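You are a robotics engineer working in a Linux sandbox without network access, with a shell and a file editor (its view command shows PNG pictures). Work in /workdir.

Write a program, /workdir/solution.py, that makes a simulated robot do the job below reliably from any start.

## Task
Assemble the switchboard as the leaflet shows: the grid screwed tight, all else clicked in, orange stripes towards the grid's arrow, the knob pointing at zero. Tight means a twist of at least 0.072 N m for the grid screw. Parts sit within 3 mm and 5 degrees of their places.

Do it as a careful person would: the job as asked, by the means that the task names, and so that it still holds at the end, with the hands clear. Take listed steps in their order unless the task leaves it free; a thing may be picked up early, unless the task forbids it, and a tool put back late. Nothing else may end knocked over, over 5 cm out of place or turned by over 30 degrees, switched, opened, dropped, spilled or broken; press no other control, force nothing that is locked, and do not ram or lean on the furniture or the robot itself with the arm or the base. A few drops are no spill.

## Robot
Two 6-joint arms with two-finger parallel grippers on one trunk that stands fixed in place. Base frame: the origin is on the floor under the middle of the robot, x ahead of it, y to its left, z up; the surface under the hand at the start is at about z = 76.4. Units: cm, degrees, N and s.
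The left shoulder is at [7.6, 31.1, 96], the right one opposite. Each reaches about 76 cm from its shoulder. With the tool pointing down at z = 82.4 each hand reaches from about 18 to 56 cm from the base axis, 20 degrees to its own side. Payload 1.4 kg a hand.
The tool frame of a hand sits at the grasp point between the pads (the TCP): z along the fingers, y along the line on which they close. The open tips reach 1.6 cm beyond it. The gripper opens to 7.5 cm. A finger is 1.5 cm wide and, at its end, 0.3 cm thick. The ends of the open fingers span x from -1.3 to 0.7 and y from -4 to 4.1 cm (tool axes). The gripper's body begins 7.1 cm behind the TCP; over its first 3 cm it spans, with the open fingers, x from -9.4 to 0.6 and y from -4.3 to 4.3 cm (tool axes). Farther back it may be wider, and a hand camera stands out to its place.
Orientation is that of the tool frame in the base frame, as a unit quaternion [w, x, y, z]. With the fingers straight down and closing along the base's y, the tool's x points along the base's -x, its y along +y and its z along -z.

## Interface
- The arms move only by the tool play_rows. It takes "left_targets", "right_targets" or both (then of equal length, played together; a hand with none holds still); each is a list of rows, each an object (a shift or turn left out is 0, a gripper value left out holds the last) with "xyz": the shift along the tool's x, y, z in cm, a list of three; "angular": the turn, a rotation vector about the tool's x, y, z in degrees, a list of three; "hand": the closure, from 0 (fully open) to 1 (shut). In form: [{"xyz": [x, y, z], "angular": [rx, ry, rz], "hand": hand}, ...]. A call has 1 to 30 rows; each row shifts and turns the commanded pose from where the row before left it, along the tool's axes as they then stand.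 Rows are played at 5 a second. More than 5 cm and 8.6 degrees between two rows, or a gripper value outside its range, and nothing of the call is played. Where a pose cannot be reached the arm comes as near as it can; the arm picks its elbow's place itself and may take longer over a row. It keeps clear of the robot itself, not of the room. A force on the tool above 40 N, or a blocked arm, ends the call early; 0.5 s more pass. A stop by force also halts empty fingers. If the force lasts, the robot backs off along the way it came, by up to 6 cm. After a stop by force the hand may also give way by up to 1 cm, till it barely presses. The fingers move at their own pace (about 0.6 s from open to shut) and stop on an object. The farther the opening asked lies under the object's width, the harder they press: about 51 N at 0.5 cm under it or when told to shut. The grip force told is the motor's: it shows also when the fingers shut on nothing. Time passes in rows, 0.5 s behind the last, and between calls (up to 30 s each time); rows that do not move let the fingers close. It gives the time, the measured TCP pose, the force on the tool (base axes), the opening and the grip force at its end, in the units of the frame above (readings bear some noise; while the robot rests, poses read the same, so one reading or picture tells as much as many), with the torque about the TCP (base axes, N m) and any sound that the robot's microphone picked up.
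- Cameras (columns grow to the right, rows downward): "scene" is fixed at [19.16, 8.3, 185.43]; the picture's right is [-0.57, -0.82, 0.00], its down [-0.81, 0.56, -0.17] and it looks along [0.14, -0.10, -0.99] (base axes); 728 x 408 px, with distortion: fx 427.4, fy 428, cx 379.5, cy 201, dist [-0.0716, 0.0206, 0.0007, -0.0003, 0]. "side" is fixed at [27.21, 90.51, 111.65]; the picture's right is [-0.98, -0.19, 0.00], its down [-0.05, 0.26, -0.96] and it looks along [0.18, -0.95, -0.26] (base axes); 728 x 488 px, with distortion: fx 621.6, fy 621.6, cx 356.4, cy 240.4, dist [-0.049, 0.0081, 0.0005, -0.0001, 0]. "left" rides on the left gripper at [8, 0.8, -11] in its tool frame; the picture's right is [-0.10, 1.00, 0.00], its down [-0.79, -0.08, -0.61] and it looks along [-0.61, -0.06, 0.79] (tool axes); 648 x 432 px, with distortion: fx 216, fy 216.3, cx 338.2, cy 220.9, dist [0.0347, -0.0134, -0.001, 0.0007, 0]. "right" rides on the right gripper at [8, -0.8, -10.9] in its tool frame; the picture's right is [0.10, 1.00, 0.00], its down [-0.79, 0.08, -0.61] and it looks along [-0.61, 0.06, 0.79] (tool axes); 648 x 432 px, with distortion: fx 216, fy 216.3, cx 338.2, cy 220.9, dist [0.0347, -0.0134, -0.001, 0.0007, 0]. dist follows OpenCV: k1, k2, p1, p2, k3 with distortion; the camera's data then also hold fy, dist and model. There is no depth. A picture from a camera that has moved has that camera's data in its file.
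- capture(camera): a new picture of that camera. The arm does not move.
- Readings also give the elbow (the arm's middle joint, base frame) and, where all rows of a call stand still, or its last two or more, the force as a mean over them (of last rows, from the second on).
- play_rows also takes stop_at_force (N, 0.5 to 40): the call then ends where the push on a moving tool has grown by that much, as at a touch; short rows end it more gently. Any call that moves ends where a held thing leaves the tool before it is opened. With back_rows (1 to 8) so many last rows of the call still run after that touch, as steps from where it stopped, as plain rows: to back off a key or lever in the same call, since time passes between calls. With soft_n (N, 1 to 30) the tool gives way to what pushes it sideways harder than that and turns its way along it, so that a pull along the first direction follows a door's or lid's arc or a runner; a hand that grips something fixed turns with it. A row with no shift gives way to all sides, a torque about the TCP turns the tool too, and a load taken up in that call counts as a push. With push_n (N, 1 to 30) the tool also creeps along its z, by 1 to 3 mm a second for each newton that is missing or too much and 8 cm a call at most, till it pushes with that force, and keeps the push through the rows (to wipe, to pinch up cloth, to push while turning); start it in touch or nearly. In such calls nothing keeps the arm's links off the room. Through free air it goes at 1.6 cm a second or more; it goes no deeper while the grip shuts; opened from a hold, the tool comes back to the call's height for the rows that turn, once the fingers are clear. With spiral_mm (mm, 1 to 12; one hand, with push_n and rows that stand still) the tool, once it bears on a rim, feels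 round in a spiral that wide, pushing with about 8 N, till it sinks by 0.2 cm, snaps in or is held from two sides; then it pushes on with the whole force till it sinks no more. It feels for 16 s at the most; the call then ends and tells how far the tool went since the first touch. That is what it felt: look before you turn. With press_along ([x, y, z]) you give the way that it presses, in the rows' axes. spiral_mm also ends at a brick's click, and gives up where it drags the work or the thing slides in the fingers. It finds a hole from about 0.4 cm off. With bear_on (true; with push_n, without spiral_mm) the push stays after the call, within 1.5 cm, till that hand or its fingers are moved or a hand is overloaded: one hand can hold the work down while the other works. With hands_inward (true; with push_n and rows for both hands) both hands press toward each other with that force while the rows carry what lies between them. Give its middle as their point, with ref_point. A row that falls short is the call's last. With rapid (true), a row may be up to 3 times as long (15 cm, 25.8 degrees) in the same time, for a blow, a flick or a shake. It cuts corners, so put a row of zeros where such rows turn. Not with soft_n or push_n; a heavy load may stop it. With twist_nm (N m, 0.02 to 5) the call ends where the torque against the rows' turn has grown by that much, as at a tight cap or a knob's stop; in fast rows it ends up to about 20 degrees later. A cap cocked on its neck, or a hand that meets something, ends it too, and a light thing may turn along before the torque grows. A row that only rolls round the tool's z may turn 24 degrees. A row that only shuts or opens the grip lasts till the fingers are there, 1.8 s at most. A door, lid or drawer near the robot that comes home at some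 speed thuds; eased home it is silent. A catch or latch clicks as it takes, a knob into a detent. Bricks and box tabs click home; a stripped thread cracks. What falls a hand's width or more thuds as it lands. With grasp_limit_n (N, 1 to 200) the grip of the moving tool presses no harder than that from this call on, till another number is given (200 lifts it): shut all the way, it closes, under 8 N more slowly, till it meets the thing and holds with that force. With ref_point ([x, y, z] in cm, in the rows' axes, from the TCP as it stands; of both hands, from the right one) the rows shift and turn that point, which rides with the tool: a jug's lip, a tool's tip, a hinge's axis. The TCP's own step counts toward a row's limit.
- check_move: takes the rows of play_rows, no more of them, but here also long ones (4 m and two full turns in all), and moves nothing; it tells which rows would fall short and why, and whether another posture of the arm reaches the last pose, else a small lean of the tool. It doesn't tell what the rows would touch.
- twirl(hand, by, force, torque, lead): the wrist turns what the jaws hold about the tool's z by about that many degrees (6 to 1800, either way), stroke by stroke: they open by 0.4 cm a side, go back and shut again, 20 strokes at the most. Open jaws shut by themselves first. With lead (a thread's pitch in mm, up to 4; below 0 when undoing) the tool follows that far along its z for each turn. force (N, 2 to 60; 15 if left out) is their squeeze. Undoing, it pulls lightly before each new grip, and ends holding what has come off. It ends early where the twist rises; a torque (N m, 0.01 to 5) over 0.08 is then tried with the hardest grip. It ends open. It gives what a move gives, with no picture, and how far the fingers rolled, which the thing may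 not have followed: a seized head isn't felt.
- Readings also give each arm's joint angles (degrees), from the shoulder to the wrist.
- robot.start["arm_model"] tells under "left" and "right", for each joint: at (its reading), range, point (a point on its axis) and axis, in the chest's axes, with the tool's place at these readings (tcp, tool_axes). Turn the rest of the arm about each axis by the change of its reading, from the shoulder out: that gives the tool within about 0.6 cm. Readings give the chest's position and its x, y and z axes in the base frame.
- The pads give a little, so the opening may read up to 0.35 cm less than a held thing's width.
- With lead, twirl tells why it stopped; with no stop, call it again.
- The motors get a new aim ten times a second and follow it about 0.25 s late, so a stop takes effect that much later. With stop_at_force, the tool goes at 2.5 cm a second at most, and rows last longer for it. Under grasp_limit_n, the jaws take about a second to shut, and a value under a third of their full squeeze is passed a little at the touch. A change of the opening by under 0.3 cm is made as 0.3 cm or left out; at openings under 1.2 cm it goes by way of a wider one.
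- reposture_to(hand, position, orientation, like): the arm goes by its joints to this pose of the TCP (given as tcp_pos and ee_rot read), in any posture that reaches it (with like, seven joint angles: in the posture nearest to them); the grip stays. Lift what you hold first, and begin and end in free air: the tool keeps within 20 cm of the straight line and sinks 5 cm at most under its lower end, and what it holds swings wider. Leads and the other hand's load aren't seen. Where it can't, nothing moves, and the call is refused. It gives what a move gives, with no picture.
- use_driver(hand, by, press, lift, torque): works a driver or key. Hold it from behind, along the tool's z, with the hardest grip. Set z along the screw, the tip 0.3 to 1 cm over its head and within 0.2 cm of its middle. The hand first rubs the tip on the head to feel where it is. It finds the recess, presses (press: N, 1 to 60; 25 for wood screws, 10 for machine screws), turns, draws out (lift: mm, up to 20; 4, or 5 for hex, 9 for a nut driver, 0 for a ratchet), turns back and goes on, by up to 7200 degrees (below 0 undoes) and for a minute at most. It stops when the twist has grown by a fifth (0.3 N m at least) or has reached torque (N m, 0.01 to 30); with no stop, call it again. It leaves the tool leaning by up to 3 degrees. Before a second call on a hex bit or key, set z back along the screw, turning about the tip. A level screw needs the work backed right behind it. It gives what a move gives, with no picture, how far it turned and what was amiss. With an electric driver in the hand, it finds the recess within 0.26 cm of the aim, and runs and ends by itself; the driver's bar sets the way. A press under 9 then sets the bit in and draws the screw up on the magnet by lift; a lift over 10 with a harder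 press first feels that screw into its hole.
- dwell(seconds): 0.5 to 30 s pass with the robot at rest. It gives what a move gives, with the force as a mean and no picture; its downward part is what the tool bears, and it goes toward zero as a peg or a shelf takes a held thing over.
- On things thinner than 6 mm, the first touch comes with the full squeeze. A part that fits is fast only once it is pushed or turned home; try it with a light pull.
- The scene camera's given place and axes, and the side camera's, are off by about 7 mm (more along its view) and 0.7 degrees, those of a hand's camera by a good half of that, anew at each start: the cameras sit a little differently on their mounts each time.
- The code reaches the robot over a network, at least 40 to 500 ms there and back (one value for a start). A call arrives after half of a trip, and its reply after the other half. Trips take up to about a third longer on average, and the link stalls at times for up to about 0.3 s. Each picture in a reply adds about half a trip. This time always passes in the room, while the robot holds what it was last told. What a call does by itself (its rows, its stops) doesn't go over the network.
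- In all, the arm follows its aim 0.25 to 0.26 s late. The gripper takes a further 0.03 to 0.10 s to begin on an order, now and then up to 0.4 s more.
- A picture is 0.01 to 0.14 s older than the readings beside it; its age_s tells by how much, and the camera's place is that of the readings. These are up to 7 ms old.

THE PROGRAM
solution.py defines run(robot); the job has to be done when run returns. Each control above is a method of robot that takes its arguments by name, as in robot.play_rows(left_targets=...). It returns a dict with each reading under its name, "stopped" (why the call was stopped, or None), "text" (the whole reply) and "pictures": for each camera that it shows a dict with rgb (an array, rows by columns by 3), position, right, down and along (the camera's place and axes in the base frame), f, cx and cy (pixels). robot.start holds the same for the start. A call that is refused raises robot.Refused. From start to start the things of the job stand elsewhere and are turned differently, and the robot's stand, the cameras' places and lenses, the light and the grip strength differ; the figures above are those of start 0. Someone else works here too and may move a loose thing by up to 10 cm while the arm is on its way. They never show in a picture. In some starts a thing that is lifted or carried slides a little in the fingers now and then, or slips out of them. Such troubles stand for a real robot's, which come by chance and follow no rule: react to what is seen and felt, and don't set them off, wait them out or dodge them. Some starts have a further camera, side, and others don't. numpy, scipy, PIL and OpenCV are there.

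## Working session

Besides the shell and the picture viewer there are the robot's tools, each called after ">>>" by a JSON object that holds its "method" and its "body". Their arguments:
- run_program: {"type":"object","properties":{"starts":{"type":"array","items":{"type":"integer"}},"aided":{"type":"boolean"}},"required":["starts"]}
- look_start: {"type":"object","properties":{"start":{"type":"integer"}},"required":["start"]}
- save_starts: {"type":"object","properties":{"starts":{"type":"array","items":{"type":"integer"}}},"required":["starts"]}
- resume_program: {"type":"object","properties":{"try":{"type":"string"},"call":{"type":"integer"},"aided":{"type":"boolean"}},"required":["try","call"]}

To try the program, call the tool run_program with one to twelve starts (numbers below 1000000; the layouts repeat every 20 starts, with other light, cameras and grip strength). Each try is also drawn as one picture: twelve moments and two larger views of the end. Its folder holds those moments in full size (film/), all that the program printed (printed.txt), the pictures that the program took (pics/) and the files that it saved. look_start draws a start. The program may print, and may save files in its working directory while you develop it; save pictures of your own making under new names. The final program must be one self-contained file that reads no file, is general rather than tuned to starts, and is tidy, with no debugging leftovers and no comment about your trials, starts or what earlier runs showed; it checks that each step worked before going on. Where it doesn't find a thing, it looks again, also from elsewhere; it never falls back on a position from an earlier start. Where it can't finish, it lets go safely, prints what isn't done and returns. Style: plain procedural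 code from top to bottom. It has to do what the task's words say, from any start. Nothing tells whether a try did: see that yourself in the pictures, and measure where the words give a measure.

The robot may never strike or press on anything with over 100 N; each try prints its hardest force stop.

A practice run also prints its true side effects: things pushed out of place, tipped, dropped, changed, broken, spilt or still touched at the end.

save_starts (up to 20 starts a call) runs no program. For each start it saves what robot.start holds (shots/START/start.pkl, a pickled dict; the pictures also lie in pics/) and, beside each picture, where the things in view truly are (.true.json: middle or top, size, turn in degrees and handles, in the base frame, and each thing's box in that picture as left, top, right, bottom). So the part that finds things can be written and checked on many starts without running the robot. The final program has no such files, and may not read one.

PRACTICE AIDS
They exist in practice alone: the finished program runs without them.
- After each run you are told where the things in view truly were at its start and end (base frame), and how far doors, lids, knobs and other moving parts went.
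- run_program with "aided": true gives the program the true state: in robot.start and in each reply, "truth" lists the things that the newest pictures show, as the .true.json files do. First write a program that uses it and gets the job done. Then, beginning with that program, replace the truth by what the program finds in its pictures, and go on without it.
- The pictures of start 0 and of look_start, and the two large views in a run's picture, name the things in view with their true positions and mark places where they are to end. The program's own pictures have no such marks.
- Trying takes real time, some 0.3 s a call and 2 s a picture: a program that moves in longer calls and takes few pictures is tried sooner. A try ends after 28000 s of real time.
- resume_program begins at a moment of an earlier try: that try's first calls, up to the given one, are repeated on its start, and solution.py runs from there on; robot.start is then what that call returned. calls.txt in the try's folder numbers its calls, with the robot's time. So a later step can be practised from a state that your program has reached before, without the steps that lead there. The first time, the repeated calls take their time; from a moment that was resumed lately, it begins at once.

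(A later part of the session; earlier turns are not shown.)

```bash
cd /workdir; grep -E "FIT screw ->|TIGHTEN ->|Not done|assembled|RESULT" runs/053_*/log.txt | sed -E 's/ +/ /g; s/runs.053_start//; s/.log.txt//' | cut -c1-150 | grep -v "FIT screw -> True" | grep -v "RESULT None" | awk '{print $1,$4,$5,$6,$7,$8, $(NF-6),$(NF-5),$(NF-4)}' | head -40; L=70 W=150 X="^ *[0-9]* c[0-9]* *\. p" ./sec 053 70 screw 1
```

```text
60: TIGHTEN -> True box[45.4, 7.9, d[-0.04 0.02 -0.49]
60: TIGHTEN -> True box[45.9, 8.0, d[-0.09 0.1 -0.51]
c90 FIT screw
c92 afresh fuse [0.13 0.07 0. -0.07 0.03 -4.88] 73/0.69
c94 inspect True screw[64.1, -19.0, 77.0] yaw 23 tilt 109 TRUE d[0.04 -0.13 0.17] yaw 89 tilt 108
c94 plan right stage cost 7.0 tilt 37 hold 72 w0.3 open 2.0 pad [0.33 1.42] lean 0 away [0. 0. 3.5] rest [32.82 5.24 77.43] 78
c98 refit 0.76 cov 38 [0.32 0.04 0.25 0.07 -0.15 -0.41]
c100 refit 0.34 cov 6 [0.05 0.07 0.07 0.02 -0.05 0.21]
c106 take True w 0.77 g 20.0 slip [-0.47 0. -0.33 -0. -0.58 -0.] TRUE d[-0.04 0.07 -0.55] yaw -60 tilt 76
c107 said: stopped in row 4 (right hand): the held thing left the tool
c107 travel FAILED right
c107 set_down screw[63.5, -18.2, 78.3] yaw 25 tilt 107 LOST
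c107 seek screw
c111 seek -> True
c111 screw[63.1, -21.6, 76.7] yaw -47 tilt 78 TRUE d[0.04 -0.11 0.11] yaw -38 tilt 78
c115 inspect True screw[63.4, -21.5, 76.6] yaw -45 tilt 79 TRUE d[-0.19 -0.22 0.16] yaw -38 tilt 78
c115 plan right stage cost 6.7 tilt 37 hold 116 w0.8 open 1.7 pad [0.52 1.42] lean 0 away [0. 0. 3.5] rest [32.65 12.72 77.42] 78
c117 refit 0.63 cov 113 [-0.05 -0.37 0.15 -0.02 -0. 0.83]
c119 refit 0.79 cov 52 [0.1 -0.11 0.17 0.02 0.03 0.37]
c124 take False w 1.7 g 0.0 moved [0.05 -0.47 0.32 0. 0.03 1.2] TRUE d[-0.24 0.45 -0.17] yaw -53 tilt 78
c129 inspect True screw[63.2, -21.3, 76.9] yaw -65 tilt 72 TRUE d[-0.01 -0.11 -0.08] yaw -53 tilt 78
c129 plan right stage cost 9.4 tilt 32 hold 104 w0.8 open 1.7 pad [0.4 1.22] lean 0 away [0. 0. 3.5] rest [32.66 3.72 77.43] 78
c131 refit 0.63 cov 103 [0.07 -0.21 0.04 -0.84 -0.33 4.18]
c133 refit 0.61 cov 66 [0.09 -0.04 0.06 -0.51 -0.19 5.14]
c140 take False w 1.7 g 0.1 moved [0.17 -0.25 0.11 -1.35 -0.54 9.32] TRUE d[1.2 4.5 -0.17] yaw -9 tilt 78
c144 inspect False screw[63.3, -21.6, 77.0] yaw -57 tilt 71 TRUE d[1.21 4.51 -0.17] yaw -9 tilt 78
c144 seek screw
c148 afresh board [0.17 0.09 0. -0. 0. -0.32] 58/0.86
c150 afresh board [-0.07 -0.29 0. 0. 0. 0.13] 75/0.68
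c152 seek -> True
c152 screw[64.7, -17.1, 76.8] yaw -19 tilt 78 TRUE d[-0.2 -0.07 0.03] yaw -9 tilt 78
c156 inspect True screw[64.7, -17.2, 76.7] yaw -21 tilt 78 TRUE d[-0.21 -0.06 0.04] yaw -9 tilt 78
c156 plan NONE
c156 plan NONE
c156 plan NONE
c161 inspect True screw[64.6, -17.0, 76.7] yaw -19 tilt 77 TRUE d[-0.08 -0.22 0.05] yaw -9 tilt 78
c161 plan NONE
c161 plan NONE
c161 plan NONE
c165 inspect True screw[64.5, -16.9, 76.7] yaw -18 tilt 76 TRUE d[-0.05 -0.24 0.04] yaw -9 tilt 78
c165 plan NONE
c165 plan NONE
c165 plan NONE
c169 inspect True screw[64.6, -17.1, 76.9] yaw -27 tilt 59 TRUE d[-0.09 -0.07 -0.16] yaw -9 tilt 78
c169 plan right stage cost 10.1 tilt 33 hold 92 w0.8 open 2.4 pad [-0.33 1.4] lean 0 away [0. 0. 3.5] rest [32.65 3.72 77.44] 78
c171 refit 0.68 cov 21 [0.09 -0.02 0.07 0.09 0.07 -1.24]
c173 refit 0.63 cov 14 [0.08 0. 0.08 0.14 0.15 -1.47]
c179 take True w 0.79 g 57.1 slip [0.08 0. -0.03 0. 0.23 0.] TRUE d[-0.01 0.06 -0.19] yaw -2 tilt 78
c186 set_down screw[32.6, 4.5, 77.6] yaw 96 tilt 78
c190 inspect True screw[32.5, 4.3, 77.5] yaw 78 tilt 78 TRUE d[-0.02 -0.02 0.12] yaw 90 tilt 78
c190 plan left HOME cost 6.2 tilt 38 hold 40 w0.8 open 2.4 pad [0.33 1.42] lean 8 away [0. 0. 3.5]
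c193 refit 0.53 cov 100 [-0.04 -0.17 0.12 0.52 -0.1 -1.27]
c195 refit 0.70 cov 91 [-0.05 -0.04 0.03 0.18 -0. -0.]
c200 take True w 0.77 g 56.4 slip [-0.02 0. -0.05 0. -0.16 0.] TRUE d[-0.04 0.15 0.01] yaw 88 tilt 78
c202 refit 0.84 cov 82 [-0.03 -0.06 0.05 0. 0. 0.]
c205 press 4 lev [0. 13. 0.] drift 0.21 bend 1.0 F 2 h 0.66
c206 felt TRUE d[0.16 0.06 0.02] yaw -73 tilt 8
c208 refit 0.87 cov 84 [-0.01 -0.01 0.04 0. 0. 0.]
c211 refit 0.84 cov 85 [-0. 0. 0.05 0. 0. 0.]
c211 line_up True off [0.06 -0.02 1.22 0.2 -0.38 -0.07] TRUE d[0.03 -0.01 -0.1] yaw -74 tilt 9
c216 press 4 lev [0. 13. 0.] drift 0.29 bend 1.3 F 3 h 0.22
c216 ST pressed [0. -0.2 0.6] 7
c218 press 4 lev [1. 15. 0.] drift 0.00 bend 0.0 F 4 h 0.28
c218 stood 0.77 tilt 2.3
c218 ST stood [0. -0.2 0.7] 2
c219 ST opened [0. 0. 0.5] 0
c220 ST risen [0. 0. 0.5] 0
c220 put_home True off [-0. -0. 0. -0. -0. 0.] TRUE d[-0.07 0.08 0.02] yaw -73 tilt 0
c220 FIT screw -> True cpu 165awk: cmd. line:1: (FILENAME=- FNR=3) fatal: attempt to access field -2
```

```bash
cd /workdir; for s in 60 62 63 64 65 68 70 72 74 77 78 79; do echo -n "$s: "; L=400 W=200 ./sec 053 $s plate | awk '/line_up/{printf "| "} /press 4/&&/ h /{printf "%s ",$NF} /put_home/{printf "%s ",$3} /bear /{printf "%s ",$3}'; echo; done;  for s in 41 46 47 49 51 52 53 55 56 58 59; do echo -n "$s: "; L=400 W=200 ./sec 049 $s plate | awk '/line_up/{printf "| "} /press 4/&&/ h /{printf "%s ",$NF} /put_home/{printf "%s ",$3} /bear /{printf "%s ",$3}'; echo; done; grep -n "plate" src/b_models.py | head; sed -n '/^def plate_shape/,/^$/p;/plate=/,+8p' src/b_models.py | head -40; grep -c "TIGHTEN -> True" runs/053_*/log.txt | tr '\n' ' '; grep -h "assembled\|Not done" runs/053_*/log.txt | sort | uniq -c
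```

```text
60: | 0.68 0.68 0.74 0.75 0.72 0.67 | 0.74 0.67 0.69 0.67 0.68 0.70 | 0.73 0.68 0.72 0.67 0.68 0.72 False | 0.74 0.77 0.74 0.73 0.79 0.72 | 0.76 0.65 0.79 0.72 0.76 0.36 CLICK True 
62: | 0.70 0.71 0.70 0.74 0.73 0.74 | 0.72 0.73 0.70 0.71 0.70 0.72 | 0.69 0.68 0.75 0.68 0.68 0.69 False | 0.69 0.71 0.74 0.71 0.69 0.70 | 0.76 0.74 0.71 0.76 0.75 0.74 | 0.67 0.67 0.67 0.62 0.67 0.65 False | 0.73 0.78 0.72 0.73 0.69 0.71 | 0.79 0.71 0.75 0.78 0.73 0.75 | 0.76 0.73 0.70 0.72 0.73 0.70 False | 0.70 0.72 0.75 0.75 0.78 0.73 | 0.77 0.72 0.72 0.69 0.72 0.41 CLICK True 
63: | 0.71 0.73 0.73 0.74 0.68 0.72 | 0.67 0.26 CLICK True 
64: | 0.72 0.35 CLICK True 
65: | 0.36 CLICK True 
68: | False | 0.29 CLICK True 
70: | 0.79 0.69 0.80 0.78 0.41 CLICK True 
72: | 0.73 0.70 0.45 CLICK True 
74: | 0.64 0.68 0.64 0.66 0.50 no CLICK True 
77: | 0.31 CLICK True 
78: | 0.81 0.43 CLICK True 
79: | 0.66 0.35 CLICK True 
41: | 0.70 0.33 CLICK True 
46: | 0.38 CLICK True 
47: | 0.28 CLICK True 
49: | 0.30 CLICK True 
51: | 0.30 CLICK True 
52: | 0.74 0.64 0.69 0.78 0.37 CLICK True 
53: | 0.42 CLICK True 
55: | 0.37 CLICK True 
56: | 0.38 CLICK True 
58: | 0.42 CLICK True 
59: | 0.40 CLICK True 
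33:def plate_shape():
68:    box=box_shape(), grid=grid_shape(), plate=plate_shape(), rocker=rocker_shape(), knob=knob_shape(),
def plate_shape():
    under, top = 1.27, 1.7
    pieces = [slab(1.49, 6.6, under, top, "gold"), slab(0.7, 5.95, top, 2.62, "gold")]
    for s in (-1, 1):
        pieces += [rounded_bar(8.11, s * 9.0, s * 9.72, 0.7, top, "gold"),
                   block(s * 7.8, s * 8.11, -9, 9, 0, top, "gold"),
                   block(s * 6.26, s * 7.8, -6.6, 6.6, under, top, "gold"),
                   block(-7.8, 7.8, s * 6.6, s * 9, under, top, "gold")]
    return solid(*pieces)

    box=box_shape(), grid=grid_shape(), plate=plate_shape(), rocker=rocker_shape(), knob=knob_shape(),
    indicator=module_shape(1.24, "white", slab(1.2, 0.76, 2.7, 3.07, "red")),
    fuse=module_shape(1.24, "black", slab(1.52, 0.76, 2.7, 3.12, "slate")),
    socket=module_shape(2.55, "white", disc(1.05, 0, 0.37, 2.7, 2.71, "hole"),
                        *[disc(-0.88, y, 0.26, 2.7, 2.71, "hole") for y in (-0.98, 0.98)]),
    regulator=module_shape(2.55, "grey", disc(0, 0, 0.3, 2.7, 3.6, "grey"),
                           *[block(1.68, 2.15, s * 0.7, s * 2.22, 2.7, 2.73, "orange") for s in (-1, 1)]),
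    driver=solid(rod("yellow", (10.1, 1.2), (8.4, 1.6)), rod("black", (8.4, 1.6), (4.8, 1.6), (2.3, 1.2)),
                 rod("yellow", (2.3, 1.2), (0.1, 1.1)), rod("steel", (0.1, 0.26), (-8.8, 0.26)),
runs/053_start60/log.txt:2 runs/053_start62/log.txt:2 runs/053_start63/log.txt:2 runs/053_start64/log.txt:2 runs/053_start65/log.txt:2 runs/053_start68/log.txt:2 runs/053_start70/log.txt:2 runs/053_start72/log.txt:2 runs/053_start74/log.txt:2 runs/053_start77/log.txt:2 runs/053_start78/log.txt:2 runs/053_start79/log.txt:2      12 The switchboard is assembled.
```

```bash
cd /workdir; L=400 W=160 X="^ *[0-9]* c[0-9]* *\. p" ./sec 053 60 plate | grep -v "press 4"; L=400 W=160 X="^ *[0-9]* c[0-9]* *\. p" ./sec 053 62 plate | grep -v "press 4" | tail -12; ls runs/053_start62/*.pk | tail -12 | tr '\n' ' '
```

```text
c808 FIT plate
c812 inspect True plate[58.5, -17.9, 78.8] yaw 1 tilt 0 TRUE d[-0.08 -0.09 -0.11] yaw 0 tilt 0
c812 plan right stage cost 8.0 tilt 30 hold 30 w1.4 open 3.0 pad [-0.6 0.98] lean 0 away [0. -1.75 3.03] rest [44.61 -13.5 77.29] 0
c821 take True w 1.53 g 50.9 slip [-0.04 -0.01 0.12 -0.04 -0.04 0.01] TRUE d[-0.72 -0.08 -0.11] yaw -1 tilt 0
c827 set_down plate[44.6, -13.5, 78.6] yaw 4 tilt 0
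c831 inspect True plate[44.6, -13.5, 78.8] yaw 4 tilt 0 TRUE d[-0.04 0.03 -0.09] yaw 4 tilt 0
c831 plan right HOME cost 2.9 tilt 24 hold 24 w1.4 open 3.0 pad [0.15 1.35] lean 0 away [0. 0. 3.5]
c840 take True w 1.5 g 50.9 slip [-0.04 -0. -0.05 0. 0.02 0.1] TRUE d[-0. 0.27 -0.04] yaw 4 tilt 0
c850 line_up True off [0.1 -0.1 2.25 -0.18 -0.05 -0.12] TRUE d[0.02 0.15 0.01] yaw 4 tilt 0
c891 line_up True off [-0.08 0. 2.25 -0.33 0.14 0.22] TRUE d[-0.01 0.14 0.01] yaw 4 tilt 0
c935 line_up True off [0.03 0.02 2.25 -0.02 -0.19 0.09] TRUE d[-0.01 0.12 0.01] yaw 4 tilt 1
c967 put_home False off [0.09 -0.04 2.52 -0.12 -0.02 -0.49] TRUE d[0.03 0.08 -0.06] yaw 3 tilt 0
c973 set_down plate[44.6, -13.5, 78.6] yaw 4 tilt 0
c977 inspect True plate[44.6, -13.3, 78.8] yaw 5 tilt 0 TRUE d[-0.05 0.02 -0.03] yaw 4 tilt 0
c977 plan left HOME cost 3.4 tilt 18 hold 18 w1.4 open 3.0 pad [0.15 1.35] lean 0 away [-0.08 1.08 3.33]
c987 take True w 1.51 g 51.0 slip [0.05 -0. 0.02 -0.07 0.19 -0.06] TRUE d[-0.01 0.01 -0.06] yaw 5 tilt 0
c1002 line_up True off [0.02 -0.05 2.33 -0.12 -0.01 0.16] TRUE d[-0.02 -0.07 -0.06] yaw 5 tilt 0
c1045 line_up True off [-0.06 0. 2.18 0.03 0.05 -0.04] TRUE d[0.06 -0.04 -0.11] yaw 4 tilt 0
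c1086 bear CLICK calls 4 lev [-2. -0. 0.] drift 0.04 bend 0.3 F 6 dz -0.09
c1087 click_in True TRUE d[-0.04 -0.05 -0.19] yaw 4 tilt 0
c1087 put_home True off [0. 0. -0. -0. 0. 0.] TRUE d[-0.03 0.06 0.18] yaw 4 tilt 0
c1087 FIT plate -> True cpu 207
c1187 line_up True off [0.05 -0.07 2.35 -0.21 0.1 -0.07] TRUE d[0.09 -0.07 -0.08] yaw 2 tilt 0
c1220 put_home False off [0.03 0.01 2.76 0.07 0.11 -0.15] TRUE d[0. 0.06 -0.09] yaw 2 tilt 0
c1226 set_down plate[44.6, -31.5, 78.6] yaw 1 tilt 0
c1230 inspect True plate[44.6, -31.7, 78.9] yaw 1 tilt 0 TRUE d[0.08 0.03 -0.1] yaw 2 tilt 0
c1230 plan right HOME cost 1.2 tilt 12 hold 12 w1.4 open 3.0 pad [0.4 1.22] lean 0 away [0. 0. 3.5]
c1240 take True w 1.49 g 56.7 slip [-0.06 0.01 -0.02 0.02 0.16 -0.17] TRUE d[0.06 0.02 -0.02] yaw 2 tilt 0
c1248 line_up True off [0.02 0.05 2.28 0.18 0.08 0.16] TRUE d[0.02 -0.01 -0.01] yaw 2 tilt 0
c1289 line_up True off [-0.01 -0. 2.2 -0.02 -0.04 0.06] TRUE d[0.06 -0.05 -0.04] yaw 2 tilt 0
c1329 bear CLICK calls 4 lev [-1. 0. -0.] drift 0.14 bend 0.6 F 4 dz -0.12
c1330 click_in True TRUE d[0.02 0.13 -0.22] yaw 1 tilt 0
c1330 put_home True off [-0. 0. 0. -0. -0. 0.] TRUE d[0.05 0.15 0.17] yaw 1 tilt 0
c1330 FIT plate -> True cpu 270
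runs/053_start62/p234.pk runs/053_start62/p235.pk runs/053_start62/p236.pk runs/053_start62/p237.pk runs/053_start62/p238.pk runs/053_start62/p239.pk runs/053_start62/p240.pk runs/053_start62/p241.pk runs/053_start62/p242.pk runs/053_start62/p243.pk runs/053_start62/p244.pk runs/053_start62/p245.pk 
```

```bash
cd /workdir/dev; ./fn lower_in put_home make_fast; grep -n "TAPS" -r src; grep -n "MOST_FAILURES\|PATIENCE" -r src
```

```text
bash: ./fn: No such file or directory
grep: src: No such file or directory
grep: src: No such file or directory
```

```bash
cd /workdir/dev; cat src/l_run.py; wc -l src/*.py ../final.py
```

```text
  2673 ../final.py
  2673 totalcat: src/l_run.py: No such file or directory
wc: 'src/*.py': No such file or directory
```

```bash
cd /workdir; ls; ls dev src; cat dev/build.py; cat dev/env.py | head -30
```

```text
dev
final.py
fn
lg
odd
pics
runs
scr
sec
shots
solution.py
src
start0
tab.py
tab2.py
v
dev:
__pycache__
armfit.py
armfit2.py
ba.py
build.py
col.py
crops.py
ds.py
e1.py
e2.py
e81.py
e82.py
ed.py
env.py
fake.py
fing.py
fing2.py
ins.py
ins2.py
kin0.py
leaf.py
lint.py
live.py
nxt.sh
ov.py
pk.py
probe_body.pk
probe_body.py
pz.py
rect.py
rect2.py
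scr.py
sheet.py
st.py
t1.py
t10.py
t100.py
t101.py
t102.py
t103.py
t104.py
t105.py
t106.py
t11.py
t110.py
t111.py
t112.py
t113.py
t114.py
t115.py
t12.py
t13.py
t14.py
t15.py
t16.py
t17.py
t18.py
t19.py
t2.py
t20.py
t21.py
t22.py
t23.py
t24.py
t25.py
t3.py
t30.py
t31.py
t32.py
t4.py
t40.py
t41.py
t42.py
t43.py
t44.py
t45.py
t46.py
t47.py
t48.py
t49.py
t5.py
t50.py
t51.py
t52.py
t53.py
t54.py
t55.py
t56.py
t57.py
t58.py
t59.py
t6.py
t60.py
t60b.py
t61.py
t62.py
t63.py
t64.py
t65.py
t66.py
t67.py
t68.py
t7.py
t70.py
t71.py
t72.py
t73.py
t74.py
t75.py
t8.py
t80.py
t9.py
t96.py
t97.py
t98.py
t99.py
tl.py
xp.py

src:
a_base.py
b_models.py
c_edges.py
d_arms.py
e_track.py
f_moves.py
g_ways.py
h_find.py
i_look.py
j_plan.py
k_work.py
l_run.py
import glob,sys
open(sys.argv[1] if len(sys.argv)>1 else '/workdir/final.py','w').write(''.join(open(f).read() for f in sorted(glob.glob('/workdir/src/*.py'))))
import os
os.environ.setdefault('OPENBLAS_NUM_THREADS','1')
import glob as _g
for _f in sorted(_g.glob('/workdir/src/*.py')): exec(compile(open(_f).read(),_f,'exec'))
import pickle, json, time, sys, glob
def quat(q): return Rotation.from_quat([q[1],q[2],q[3],q[0]]).as_matrix()
def draw(view,bodies,others=(),s=2,fit=True,gamma=0.75):
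    im=(255*(np.clip(view.rgb[...,::-1],0,255)/255)**gamma).astype('u1'); im=cv2.resize(im,None,fx=s,fy=s,interpolation=cv2.INTER_CUBIC)
    m=edge_points(view,list(bodies),list(others),2.5)
    if len(m.body):
        l,sp,ac=place_marks(view,list(bodies),m)
        st,pk,ex=edge_responses(view,sp,ac,m.step,2)
        ok=((np.abs(ex)<0.9)&pk&(st>0.35)).any(1)
        for p,o in zip(sp,ok):
            cv2.circle(im,tuple(int(v) for v in ((p+0.5)*s-0.5)*16),int(10 if s<4 else 16),(0,255,0) if o else (255,0,255),-1,cv2.LINE_AA,4)
    return im
def tile(ims,cols,out='/workdir/v/t.png'):
    H=max(i.shape[0] for i in ims);W=max(i.shape[1] for i in ims)
    ims=[np.pad(i,((0,H-i.shape[0]),(0,W-i.shape[1]),(0,0))) for i in ims]
    while len(ims)%cols: ims.append(np.zeros_like(ims[0]))
    cv2.imwrite(out,np.vstack([np.hstack(ims[i:i+cols]) for i in range(0,len(ims),cols)]))
def label(im,t):
    im=np.ascontiguousarray(im); cv2.putText(im,t,(4,16),0,0.5,(0,0,0),3,cv2.LINE_AA); cv2.putText(im,t,(4,16),0,0.5,(0,255,255),1,cv2.LINE_AA); return im
NAMES={'surface box':'box','module grid':'grid','grid screw':'screw','rocker switch module':'rocker','red indicator module':'indicator','black fuse module':'fuse','three-pin module':'socket','fan regulator module':'regulator','regulator knob':'knob','face plate':'plate','switchboard kit board':'board'}
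def truth_bodies(truth):
    out=[]
    for t in truth:
        k=NAMES.get(t['name'])
        if not k: continue
        sh=SHAPES[k]; c=np.array(t['centre'],float)
```

```bash
cd /workdir; cat src/k_work.py src/l_run.py
```

```text
# ---------------------------------------------------------------- taking parts and putting them home

# How high over its seat a part is when it begins to enter, and how high when it is in but not yet pressed home.
ENTRIES = dict(grid=(0.5, 0.2), screw=(0.72, 0.5), knob=(0.8, 0.45), plate=(1.9, 0.5),
               **{kind: (1.4, 1.08) for kind in sum(LOOKALIKES, ())})

# How high over its underside a part is where it is pressed to click it in.
TOPS = dict(rocker=3.0, indicator=3.1, fuse=3.13, socket=2.7, regulator=2.7, knob=1.57, plate=2.8)

# Where a part is tried, one after the other, along the hand's x and y from its seat.
TAPS = 0.13 * np.array([(0, 0, 0), (1, 0, 0), (-1, 0, 0), (0, 1, 0), (0, -1, 0), (0, 0, 0)])

# The degrees by which a joint of the wrist gives way to 1 N on a lever of 1 cm.
WRIST_GIVE = 0.047

# How often a part may fail, and after how many seconds of the job nothing is tried again.
MOST_FAILURES, PATIENCE = 6, 3000


def out_of_time():
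    return world.reply["time"] > PATIENCE


def seat_of(part):
    return part.base.pose @ part.seat


def locate(part):
    """Make sure where a loose part is and how it lies, searching for it if need be. A find that does not bear a
    closer look is a dud, and the search goes on elsewhere."""
    near, part.duds = middle_of(part), []
    found = not part.lost and inspect(part)
    while not found and len(part.duds) < 4 and not out_of_time() and seek([part], near):
        found = inspect(part)
        part.duds.append(middle_of(part))
    part.lost, part.duds = not found, []
    if not found:
        part.pose = shifted(part.pose, near - middle_of(part))
    return found


def box_share(view):
    """How many edge points of the box and its contents the picture should show, and the share of them that it does."""
    return overall(view.shares[part] for part in family(things_of("box")[0]) if part in view.shares)


def box_shows(view):
    count, share = box_share(view)
    return count >= 30 and share > 0.42


def find_box():
    box = things_of("box")[0]
    for _ in range(2):
        if seek([box], middle_of(box)) and box_shows(look_at(middle_of(box), 24)):
            return True
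    lose(box)
    return False


def take(part, plan):
    """Come to the part with an eye on it, grip it and lift it. Tells whether it is held as planned."""
    hand, planned = plan.hand, part.pose

    def aim(share):
        moved, tool = twist_between(planned, part.pose, plan.centre), part.pose @ plan.grip
        if joint_room(joints_for(hand, tool)) < 0.5 or part.kind == "screw" and norm(moved[3:]) > 10:
            tool = shifted(planned @ plan.grip, moved[:3])
        return shifted(tool, share * plan.away)

    def come(share):
        if not settle(hand, aim(share), 0.2, 2) or not sight(hand, part):
            return False
        moved = twist_between(planned, part.pose, plan.centre)
        return (norm(moved[:3]) < 0.9 and norm(moved[3:]) < (30 if part.kind == "screw" else 14)
                and (share < 1 or not plan.home or faces_right(part, world.view)))

    if not travel(hand, aim(1), plan.opening):
        part.misses += [(hand, aim(0))] * 2
        return False
    if not (come(1) and come(0.35) and slide(hand, aim(0), step=0.5) and settle(hand, aim(0), 0.06, 2)):
        slide(hand, shifted(planned @ plan.grip, plan.away))
        return False
    anyhow = part.kind == "screw" and not plan.home
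    for force in (6, 200) if anyhow else (200,):
        set_opening(hand, 0, grasp_limit_n=force)
    tool = tool_of(hand)
    if not (0.15 < hand.width < 1.8 if anyhow else abs(hand.width - plan.width + 0.07) < 0.35):
        set_opening(hand, plan.opening)
        slide(hand, shifted(tool, plan.away), step=1.5)
        return False
    slip = twist_between(inv(plan.grip), inv(tool) @ part.pose, plan.centre) * (1, 0, 1, 0, 1, 0)
    set_holder(part, hand)
    part.grip, hand.held_width = nudged(plan.hold, slip, carry(plan.hold, plan.centre)), hand.width
    put(part, tool @ part.grip, (0.07, 0.03, 0.07, 0.8, 1.5, 1.0))
    slide(hand, shifted(tool, plan.away), step=0.8)
    return not let_fall(hand) and (part.kind == "screw" or sight(hand, part))


def let_go(hand, opening):
    """Open the fingers and rise; the part stays where it is."""
    if hand.held is not None:
        set_holder(hand.held, None)
    set_opening(hand, opening)
    slide(hand, shifted(tool_of(hand), 1.2 * UP), shifted(tool_of(hand), 3.5 * UP), step=1.2)


def set_down(part, plan, origin):
    """Put a held part where the plan says, or else back where it came from, and let it come to rest."""
    hand = plan.hand
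    tool, rest = (origin @ plan.grip, origin) if plan.release is None else (plan.release, plan.rest)
    floor = carry(rest, part.shape.corners)[:, 2].min()
    if travel(hand, shifted(tool, 3.5 * UP)):
        look(hand)
        lowest = carry(tool @ part.grip, part.shape.corners)[:, 2].min()
        tool = shifted(tool, max(floor - lowest + 0.04, -0.3 * (part.kind != "screw")) * UP)
        slide(hand, shifted(tool, 0.8 * UP), step=1.0)
        settle(hand, shifted(tool, 0.8 * UP), 0.15, 1)
        slide(hand, tool, step=0.4)
    elif hand.held is not None:
        press(hand, 3, 6)
    if hand.held is not None:
        let_go(hand, min(hand.held_width + 1.2, FULL_OPENING))
        put(part, rest, np.array([0.4, 0.4, 0.05, 1, 1, 5]))


def disturb(amount=0.2):
    """The work is touched and may shift."""
    box, grid = things_of("box", "grid")
    loosen(box, amount * LEVEL)
    loosen(grid, 0.05 * LEVEL * (grid.host is not None))


def press(hand, force, seconds=1.2):
    """Push lightly straight down."""
    disturb()
    play(hand, [{}] * round(5 * seconds), push_n=force, press_along=(-tool_of(hand)[2, :3]).tolist())


def bear_down(hand, clicks):
    """Push ever harder on what the hand touches till it clicks, then ease off. The soft wrist is braced against
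    each push, or it would give way and shove the box aside."""
    joints, start, braced = hand.joints, tool_of(hand), 0
    for force in (10, 19, 30, 3):
        if force > 3 and world.clicks > clicks:
            continue
        frames = arm_pose(joints - np.outer(np.linspace(braced, max(force - 4, 0), 4), WRIST_GIVE * wrist_levers(joints)))
        braced = max(force - 4, 0)
        going = play(hand, rows_along(frames) + [{}] * 3, push_n=force, press_along=(-frames[1, 2, :3]).tolist())
        for _ in range(8):
            if going and force == 30 and world.clicks == clicks and hand.force[2] < 35:
                going = play(hand, [dict(xyz=(-0.1 * frames[-1, 2, :3]).tolist())] + [{}] * 2)
        if not going:
            break
    disturb(0.25 + norm((tool_of(hand) - start)[:2, 3]))


def over_seat(part, plan, height):
    """The tool pose that holds a part so high over its seat."""
    return shifted(seat_of(part) @ plan.spin, height * UP) @ inv(part.grip)


def height_over_seat(part, plan):
    """How high a held part still is; the arm bends a little under a push, which its readings do not show."""
    return (middle_of(part) - carry(seat_of(part), part.shape.middle))[2] + 0.03 * max(plan.hand.force[2], 0)


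def feel_tip(screw, plan):
    """Touch the grid beside the hole with a screw's tip, which tells how far it stands out of the fingers."""
    hand = plan.hand
    slide(hand, shifted(tool_of(hand), screw.base.pose[:3, 0]))
    press(hand, 4)
    screw.pose = shifted(screw.pose, np.clip(ENTRIES["screw"][0] - height_over_seat(screw, plan), -0.6, 0.6) * UP)
    screw.grip = inv(tool_of(hand)) @ screw.pose
    slide(hand, shifted(tool_of(hand), 0.8 * UP))


def line_up(part, plan):
    """Bring a held part right over its seat. Tells whether both showed and the grip still allows it to go in."""
    hand, entry, box = plan.hand, ENTRIES[part.kind][0], root_host(part.base)
    aim = functools.partial(over_seat, part, plan)

    def in_sight(least=30):
        shown = not let_fall(hand) and sight(hand, part)
        if box_share(world.view)[0] >= least and not box_shows(world.view):
            lose(box)
        return shown and not box.lost

    # A large part hides its seat, so it first stands a little aside.
    aside = unit(aim(0)[:3, 0] * (1, 1, 0)) * (part.shape.radius > 6)
    outlooks = poses(aim(entry + 3)[:3, 3] - np.outer((5, 2.5, 0), aside), aim(0)[:3, :3])
    handy = (joint_room(joints_for(hand, outlooks)) > 2) & (clearance(hand, outlooks, hand.width, obstacles(), part, 3) > 0.8)
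    if not travel(hand, outlooks[np.argmax(handy | [0, 0, 1])]) or not in_sight():
        return False
    if not slide(hand, aim(entry + 2.2), aim(entry + 0.7)):
        return False
    if part.kind == "screw":
        feel_tip(part, plan)
    for index in range(4):
        if not settle(hand, aim(entry + 0.4), 0.08, 2) or not in_sight(200 if aside.any() else 30):
            return False
        miss = twist_between(part.pose, shifted(seat_of(part) @ plan.spin, (entry + 0.4) * UP))
        if norm(miss[:2]) < (0.06, 0.13, 0.15, 0)[index] and norm(miss[3:]) < (5 if part.kind == "screw" else 0.8):
            break
    lowest = aim(0.1)
    return (joint_room(joints_for(hand, lowest)) > 0 and norm(miss[:2]) < 0.25
            and clearance(hand, lowest[None], hand.width, obstacles(part))[0] > -0.15)


def lower_in(part, plan):
    """Lower a part lightly into its seat. Where it stands on the rim, lift it and try a little to each side,
    since sliding it would drag the box along. Tells whether it has entered."""
    hand, (entry, inside) = plan.hand, ENTRIES[part.kind]
    for tap in TAPS * (1.5 if part.kind == "screw" else 1) - (0.06 * (part.kind in LOOKALIKES[0] + ("screw",)), 0, 0):
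        above = over_seat(part, plan, entry + 0.3 if part.kind != "plate" else 1.1)
        above = shifted(above, turn((0, 0, yaw_of(above))) @ tap + part.base.pose[:3, :3] @ part.favour)
        if not settle(hand, above, 0.07, 3) or let_fall(hand):
            return False
        slide(hand, shifted(above, -0.45 * UP), step=0.25)
        press(hand, 4, 1.6)
        if height_over_seat(part, plan) < inside:
            return True
        inside = max(inside, min(height_over_seat(part, plan), entry + 0.3) - 0.3)
        slide(hand, shifted(tool_of(hand), 0.6 * UP))
    return False


def pressing_pose(hand, axes, place):
    """A tool pose that has the fingertips on the place, turned from these axes till the wrist is over it if it can be."""
    for share in (1, 0.75, 0.5, 0.25, 0):
        upright = turn(share * turn_vector(turn_onto(-axes @ (4.4, 0, 21), UP))) @ axes
        tool = pose(place - upright @ (0.08 + np.clip(-8 * upright[2, 0], -0.52, 0.52), 0, 1.62), upright)
        tools = np.array([shifted(tool, 0.5 * UP), shifted(tool, 3.5 * UP)])
        if (joint_room(joints_for(hand, tools)) > 5).all() and (clearance(hand, tools, 1.4, obstacles()) > 0.1).all():
            break
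    return tool


def click_in(part, hand):
    """Press with the fingertips on a part that stands in its seat, in its middle and then to either side;
    tells whether it has clicked."""
    clicks, axes, opening = world.clicks, tool_of(hand)[:3, :3], 1.4 * (part.kind == "regulator")
    along = np.array({"knob": (0.4, 0, 0), "plate": (0, 3.5, 0), "regulator": (0.8, 0, 0)}.get(part.kind, (1.1, 0, 0)))
    for side in (0, 1, -1):
        if not (box_shows(look(hand)) or find_box()):
            return False
        above = shifted(pressing_pose(hand, axes, carry(seat_of(part), side * along + TOPS[part.kind] * UP)),
                        (max(ENTRIES[part.kind][1], 0.8) + 0.2) * UP)
        if norm(tool_of(hand)[:3, 3] - above[:3, 3]) > 7 and not travel(hand, shifted(above, 2 * UP)):
            return False
        set_opening(hand, opening, grasp_limit_n=200)
        slide(hand, shifted(above, UP), above, step=1.5)
        settle(hand, above, 0.1, 2)
        press(hand, 4, 1.6)
        bear_down(hand, clicks)
        slide(hand, shifted(tool_of(hand), 1.2 * UP), shifted(tool_of(hand), 3 * UP), step=1.2)
        if world.clicks > clicks:
            return True
    return False


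def off_seat(part):
    """Look from two sides how a part lies that was let go in its seat: its distance from there, and its turn."""
    put(part, seat_of(part), (0.3, 0.3, 0.3, 3, 3, 1.5))
    views = []
    for _ in range(2):
        views.append(look_at(middle_of(part), 15 + part.shape.radius, views))
    miss = twist_between(seat_of(part), part.pose, part.shape.middle)
    return (norm(miss[:3]), norm(miss[3:])) if all(part not in view.missed for view in views) else (np.inf, np.inf)


def stand_up(screw, plan):
    """A screw that went in aslant may be jammed and jump out when it is let go: take back half its lean under
    a light push. Its tip is drawn back a little meanwhile, since the push has bent it forward."""
    tool, swing = tool_of(plan.hand), turn_vector(turn_onto(plan.spin[:3, 2], UP)) / 2
    if norm(swing) > 2.5:
        upright = nudged(tool, np.r_[0, 0, 0, seat_of(screw)[:3, :3] @ swing], screw.pose[:3, 3] - 1.3 * UP)
        slide(plan.hand, upright, swing=1.4, push_n=4, press_along=(-tool[2, :3]).tolist())
        press(plan.hand, 4, 0.6)


def make_fast(part, plan, clicks):
    """Let go of a part that has entered its seat, and press it home if it is of a kind that clicks. A narrow module
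    tips easily and the knob turns, so these are first pressed while the fingers keep them straight. A part that has
    wedged is squeezed straight and pressed again; pulling it out would lift the box. Tells whether it is home."""
    hand, grip, opening = plan.hand, inv(part.grip), loose_opening(plan.width)
    if part.kind in LOOKALIKES[0] + ("knob",):
        bear_down(hand, clicks)
    if part.kind == "screw":
        stand_up(part, plan)
    height = np.clip(height_over_seat(part, plan), 0, 1)
    let_go(hand, opening)
    part.host, part.seat = part.base, part.seat @ flat(0, 0, 0, yaw_of(plan.spin))
    put(part, shifted(seat_of(part), height * UP), UNSEATED)
    for _ in range(3):
        if part.kind == "screw" or part.kind in TOPS and (world.clicks > clicks or click_in(part, hand)):
            break
        distance, angle = off_seat(part)
        if part.kind == "grid" and distance < 0.25 and angle < 1.6:
            break
        if part.kind == "grid" or distance > 1.2 or angle > 15 or not box_shows(look(hand)):
            return False
        tool = shifted(seat_of(part), max(middle_of(part)[2] - carry(seat_of(part), part.shape.middle)[2], 0) * UP) @ grip
        if not (travel(hand, shifted(tool, 3 * UP), opening + 0.5) and slide(hand, tool, step=0.7) and settle(hand, tool)):
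            return False
        set_opening(hand, 0, grasp_limit_n=200)
        press(hand, 4)
        bear_down(hand, clicks)
        let_go(hand, opening)
    else:
        world.undone.append("the %s stands in its seat but was not heard to click" % part.kind)
    put(part, seat_of(part), SEATED)
    return True


def put_home(part, plan):
    """Seat a held part and let go of it; tells whether it sits there."""
    hand, box, clicks = plan.hand, root_host(part.base), world.clicks
    for _ in range(3):
        if box.lost and not find_box():
            return False
        if line_up(part, plan):
            if lower_in(part, plan):
                return make_fast(part, plan, clicks)
            slide(hand, shifted(tool_of(hand), 2 * UP), step=0.8)
        elif not box.lost:
            return False
        if let_fall(hand) or hand.held is None:
            return False
        loosen(part, (0.1, 0.02, 0.1, 1, 4, 1))
    return False


def fit_part(part):
    """Get a part into its seat, by way of other places where it lies awkwardly or is out of reach."""
    failures, part.misses = 0, []
    for attempt in range(11):
        if part.base.lost and not find_box() or not locate(part):
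            failures += 3
        else:
            plan, origin = plan_move(part, seat_of(part), 0.5 * failures, max(attempt - failures - 1, 0)), part.pose
            taken = plan is not None and take(part, plan)
            if taken and plan.home and put_home(part, plan):
                return True
            if plan is not None and not taken:
                part.misses.append((plan.hand, origin @ plan.grip))
            part.host = None
            failures += not taken or plan.home
            if part.holder is not None:
                set_down(part, plan, origin)
        if failures > MOST_FAILURES or failures and out_of_time():
            break
    return False


# ---------------------------------------------------------------- turning the screws

# Kinds of stroke: degrees a row, degrees in all, newtons of bearing down, and the twist (N m) that ends it.
RUNNING, FIRM, PROOF = (8, 360, 5, 0.12), (2.5, 45, 9, 0.17), (2.5, 25, 9, 0.12)


def screw_grip(place, yaw, pitch):
    """The tool pose that has the fingertips round a screw's head, just over the grid."""
    return pointing(place + 0.05 * UP, yaw, pitch) @ flat(-0.1 - pitch / 45, 0, -1.62) @ flat(0, 0, -pitch / 130)


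def best_stroke(place):
    """The hand, its pitch and the yaws from and to which it can turn the screw farthest in one go."""
    yaws, offers = np.arange(200.0, -200, -5), []
    for hand, pitch in itertools.product(world.hands, (0, 7, 14, 21)):
        tools = screw_grip(place, yaws + yaw_towards(hand, place), pitch)
        joints = joints_for(hand, tools)
        free = (joint_room(joints) > 3) & (np.abs(joints[:, 5]) < 108) & (np.abs(yaws) < 150)
        free &= clearance(hand, tools, 2.2, obstacles(*things_of("screw"))) > -0.05
        first, last = np.flatnonzero(np.diff(free)).reshape(-1, 2).T
        offers += [(5 * (b - a) - 1.5 * abs(pitch - 7) - 10 * hand.parked - norm(place - hand.shoulder[:3, 3]), hand, pitch,
                    *(yaws[[a + 1, b]] + yaw_towards(hand, place))) for a, b in zip(first, last) if b - a > 8]
    return max(offers, key=lambda offer: offer[0], default=None)


def yaw_towards(hand, place):
    return np.degrees(np.arctan2(*(place - hand.shoulder[:3, 3])[1::-1]))


def turn_stroke(screw, hand, pitch, first, last, stroke, home):
    """Grip the head, bear down on it so that the box stays put, and turn it; then let go and turn back.
    Tells whether the twist rose as far as the stroke asks, or None if the head was not there."""
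    step, reach, force, twist = stroke
    yaws = np.arange(first, max(last, first - reach) - 0.01, -step)
    for depth in (0, 0.15):
        settle(hand, screw_grip(mouth_of(screw) - depth * UP, first, pitch), 0.07, 3)
        set_opening(hand, 0, grasp_limit_n=200)
        if 0.5 < hand.width < 1.1:
            break
        set_opening(hand, 2.2)
    stiff, turned = None, 0
    if hand.width < 1.1:
        press(hand, force, 0.6)
        start, mouth = tool_of(hand), mouth_of(screw)
        tools = screw_grip(np.linspace(mouth, home if stroke is RUNNING else mouth, len(yaws)), yaws, pitch)
        tools[:, 2, 3] = start[2, 3]
        slide(hand, *tools[1:], swing=8.4, push_n=force, press_along=(-start[2, :3]).tolist(), twist_nm=twist)
        stiff, turned = "torque grew" in world.stop, (yaw_of(start) - yaw_of(tool_of(hand)) + 20) % 360 - 20
        screw.turned += turned
        set_opening(hand, 2.2)
    yaws = np.linspace(first - turned, first, 2 + int(abs(turned) / 8))
    slide(hand, shifted(tool_of(hand), UP), *screw_grip(mouth_of(screw) + UP, yaws, pitch)[1:], swing=8.4)
    return stiff


def mouth_of(screw):
    return carry(seat_of(screw), (0, 0, ENTRIES["screw"][0]))


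def run_in(screw):
    """Turn the screw with the fingertips till it seats, pull it up firmly, and prove that it then resists.
    Tells whether it does, or None if it was not to be found."""
    home, offer, stroke = mouth_of(screw), best_stroke(mouth_of(screw)), RUNNING
    if offer is None:
        return False
    _, hand, pitch, first, last = offer
    if not travel(hand, screw_grip(home + 3 * UP, first, pitch), 2.2):
        return False
    for _ in range(9 + int(7 * 360 / (first - last))):
        loosen(root_host(screw), 0.2 * LEVEL)
        stiff = turn_stroke(screw, hand, pitch, first, last, stroke, home) if box_shows(look(hand)) else None
        if stiff is None or stiff and stroke is PROOF:
            return stiff
        stroke = PROOF if stroke is FIRM else FIRM if stiff and screw.turned > 4.5 * 360 else RUNNING
    return False


def tighten(screw):
    """Tells whether the screw has been pulled tight. One that is not in its hole is fetched again."""
    screw.turned = 0
    for attempt in range(5):
        tight = (attempt == 0 or find_box()) and run_in(screw)
        if tight:
            return True
        if out_of_time():
            break
        if tight is None and attempt % 2:
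            screw.host, screw.lost, screw.turned = None, True, 0
            if not fit_part(screw):
                break
    return False


# ---------------------------------------------------------------- the job

def lay_out_seats():
    """Note for each part what it goes into and where, as the leaflet shows, and which side it favours so as to
    miss its neighbour. Returns the parts in the order of the steps."""
    box, grid, plate, knob, regulator = (things_of(kind)[0] for kind in ("box", "grid", "plate", "knob", "regulator"))
    rockers = sorted(things_of("rocker"), key=lambda part: norm(middle_of(part) - middle_of(box)))
    screws = things_of("screw")
    seats = [(grid, box, (0, 0, 3.1)), (screws[0], grid, (0, 7.8, -0.2)), (screws[1], grid, (0, -7.8, -0.2))]
    seats += [(part, grid, (3.9, y, -0.88)) for part, y in zip(rockers, (5.2, 2.6, 0, -2.6))]
    seats += [(things_of(kind)[0], grid, (x, y, -0.88)) for kind, x, y in (
        ("fuse", -3.9, 0), ("indicator", 3.9, -5.2), ("socket", -3.9, 3.9), ("regulator", -3.9, -3.9))]
    seats += [(knob, regulator, (0, 0, 2.8)), (plate, grid, (0, 0, -0.07))]
    for part, base, place in seats:
        part.base, part.seat, part.favour = base, flat(*place), np.array([0.05 * (part is plate), 0, 0])
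        if base is grid and place[0] > 0 and part is not rockers[0]:
            part.favour[1] = -0.05
    return [seat[0] for seat in seats]


def assemble():
    """Does the leaflet's steps in their order. Returns what is left undone, or None."""
    if not get_ready():
        return "anything: the board with the box was not found"
    board, screws = world.things[0], things_of("screw")
    seek([thing for thing in world.things if thing.lost and thing.kind != "screw"])
    seek(screws, carry(board.pose, (15.5, -7, 0)))
    parts = lay_out_seats()
    for part in parts:
        if not fit_part(part):
            return "the %s and all steps after it" % part.kind
        if part is screws[1] and not all(tighten(screw) for screw in screws):
            return "the tightening of the screws and all steps after it"
    plate = parts[-1]
    return None if plate in look_at(middle_of(plate), 24).seen else "the plate does not show in its place"


def clear_hands():
    """Set down whatever is still held, and take both hands away from the work."""
    for hand in world.hands:
        if hand.held is not None:
            press(hand, 3, 6)
            let_go(hand, min(hand.held_width + 1.2, FULL_OPENING))
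        if not hand.parked:
            park(hand)


def run(robot):
    meet_robot(robot)
    try:
        undone = assemble()
    except Exception as error:
        undone = "the step at hand and all after it (%r)" % error
    clear_hands()
    undone = world.undone + [undone] * bool(undone)
    print("Not done: " + "; ".join(undone) if undone else "The switchboard is assembled.")
```

```bash
cd /workdir; cat sec; W=170 L=60 ./sec 053 62 plate | grep -i "tap\|lower\|line" | head -50; grep -n "misses\|favour" src/b_models.py src/a_base.py src/e_track.py src/h_find.py src/j_plan.py
```

```text
#!/bin/bash
# sec RUN START KIND [k]: the log of the k-th fit of that kind, without plain looks
awk -v K="$3" -v N="${4:-1}" '($0 ~ "FIT "K"$" || (K=="tighten" && $0 ~ /TIGHTEN$/)){n++} n==N{print} n==N && ($0 ~ "FIT "K" ->" || $0 ~ /TIGHTEN ->/){exit}' /workdir/runs/$1_start$2/log.txt | grep -v -E "^ *[0-9]+ c[0-9]+ +\. p[0-9]+ [lr] *([a-z]{3}:[0-9]+/(0.[6-9]|1.0) *)?$" | grep -v "${X:-xxxx}" | sed -E 's/ +/ /g; s/\[ /[/g; s/ \]/]/g; s/^ //' | cut -d' ' -f2- | cut -c1-${W:-170} | head -${L:-30}
c809 line_up True off [0.07 0. 2.32 0.1 -0.13 -0.11] TRUE d[0.09 0.03 -0.05] yaw 1 tilt 0
c851 line_up True off [-0.01 -0.09 2.3 -0.02 0.05 -0.04] TRUE d[0.05 0.01 -0.04] yaw 1 tilt 0
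c895 line_up True off [-0.07 0.02 2.24 -0.11 -0.01 0.17] TRUE d[0.01 -0.01 -0.08] yaw 2 tilt 0
c958 line_up True off [0.07 -0. 2.34 -0.12 -0.2 0.24] TRUE d[0.08 -0.04 -0.08] yaw 2 tilt 0
c998 line_up True off [0.07 -0.04 2.24 0.05 0.02 0.11] TRUE d[0.09 0. -0.07] yaw 2 tilt 0
c1043 line_up True off [-0.01 0.06 2.27 0.03 -0.04 -0.01] TRUE d[0.07 0.02 -0.] yaw 2 tilt 0
src/e_track.py:25:                  host=None, lost=False, duds=[], misses=[])
src/h_find.py:403:        misses = screw_misfit(screw_frames(states), np.zeros((1, 2 * len(patches))), patches)
src/h_find.py:405:        states = states[np.argsort((misses ** 2).sum(1) + 1e4 * in_leaflet)]
src/j_plan.py:187:    for tool in (tool for other, tool in part.misses if other is hand):
```

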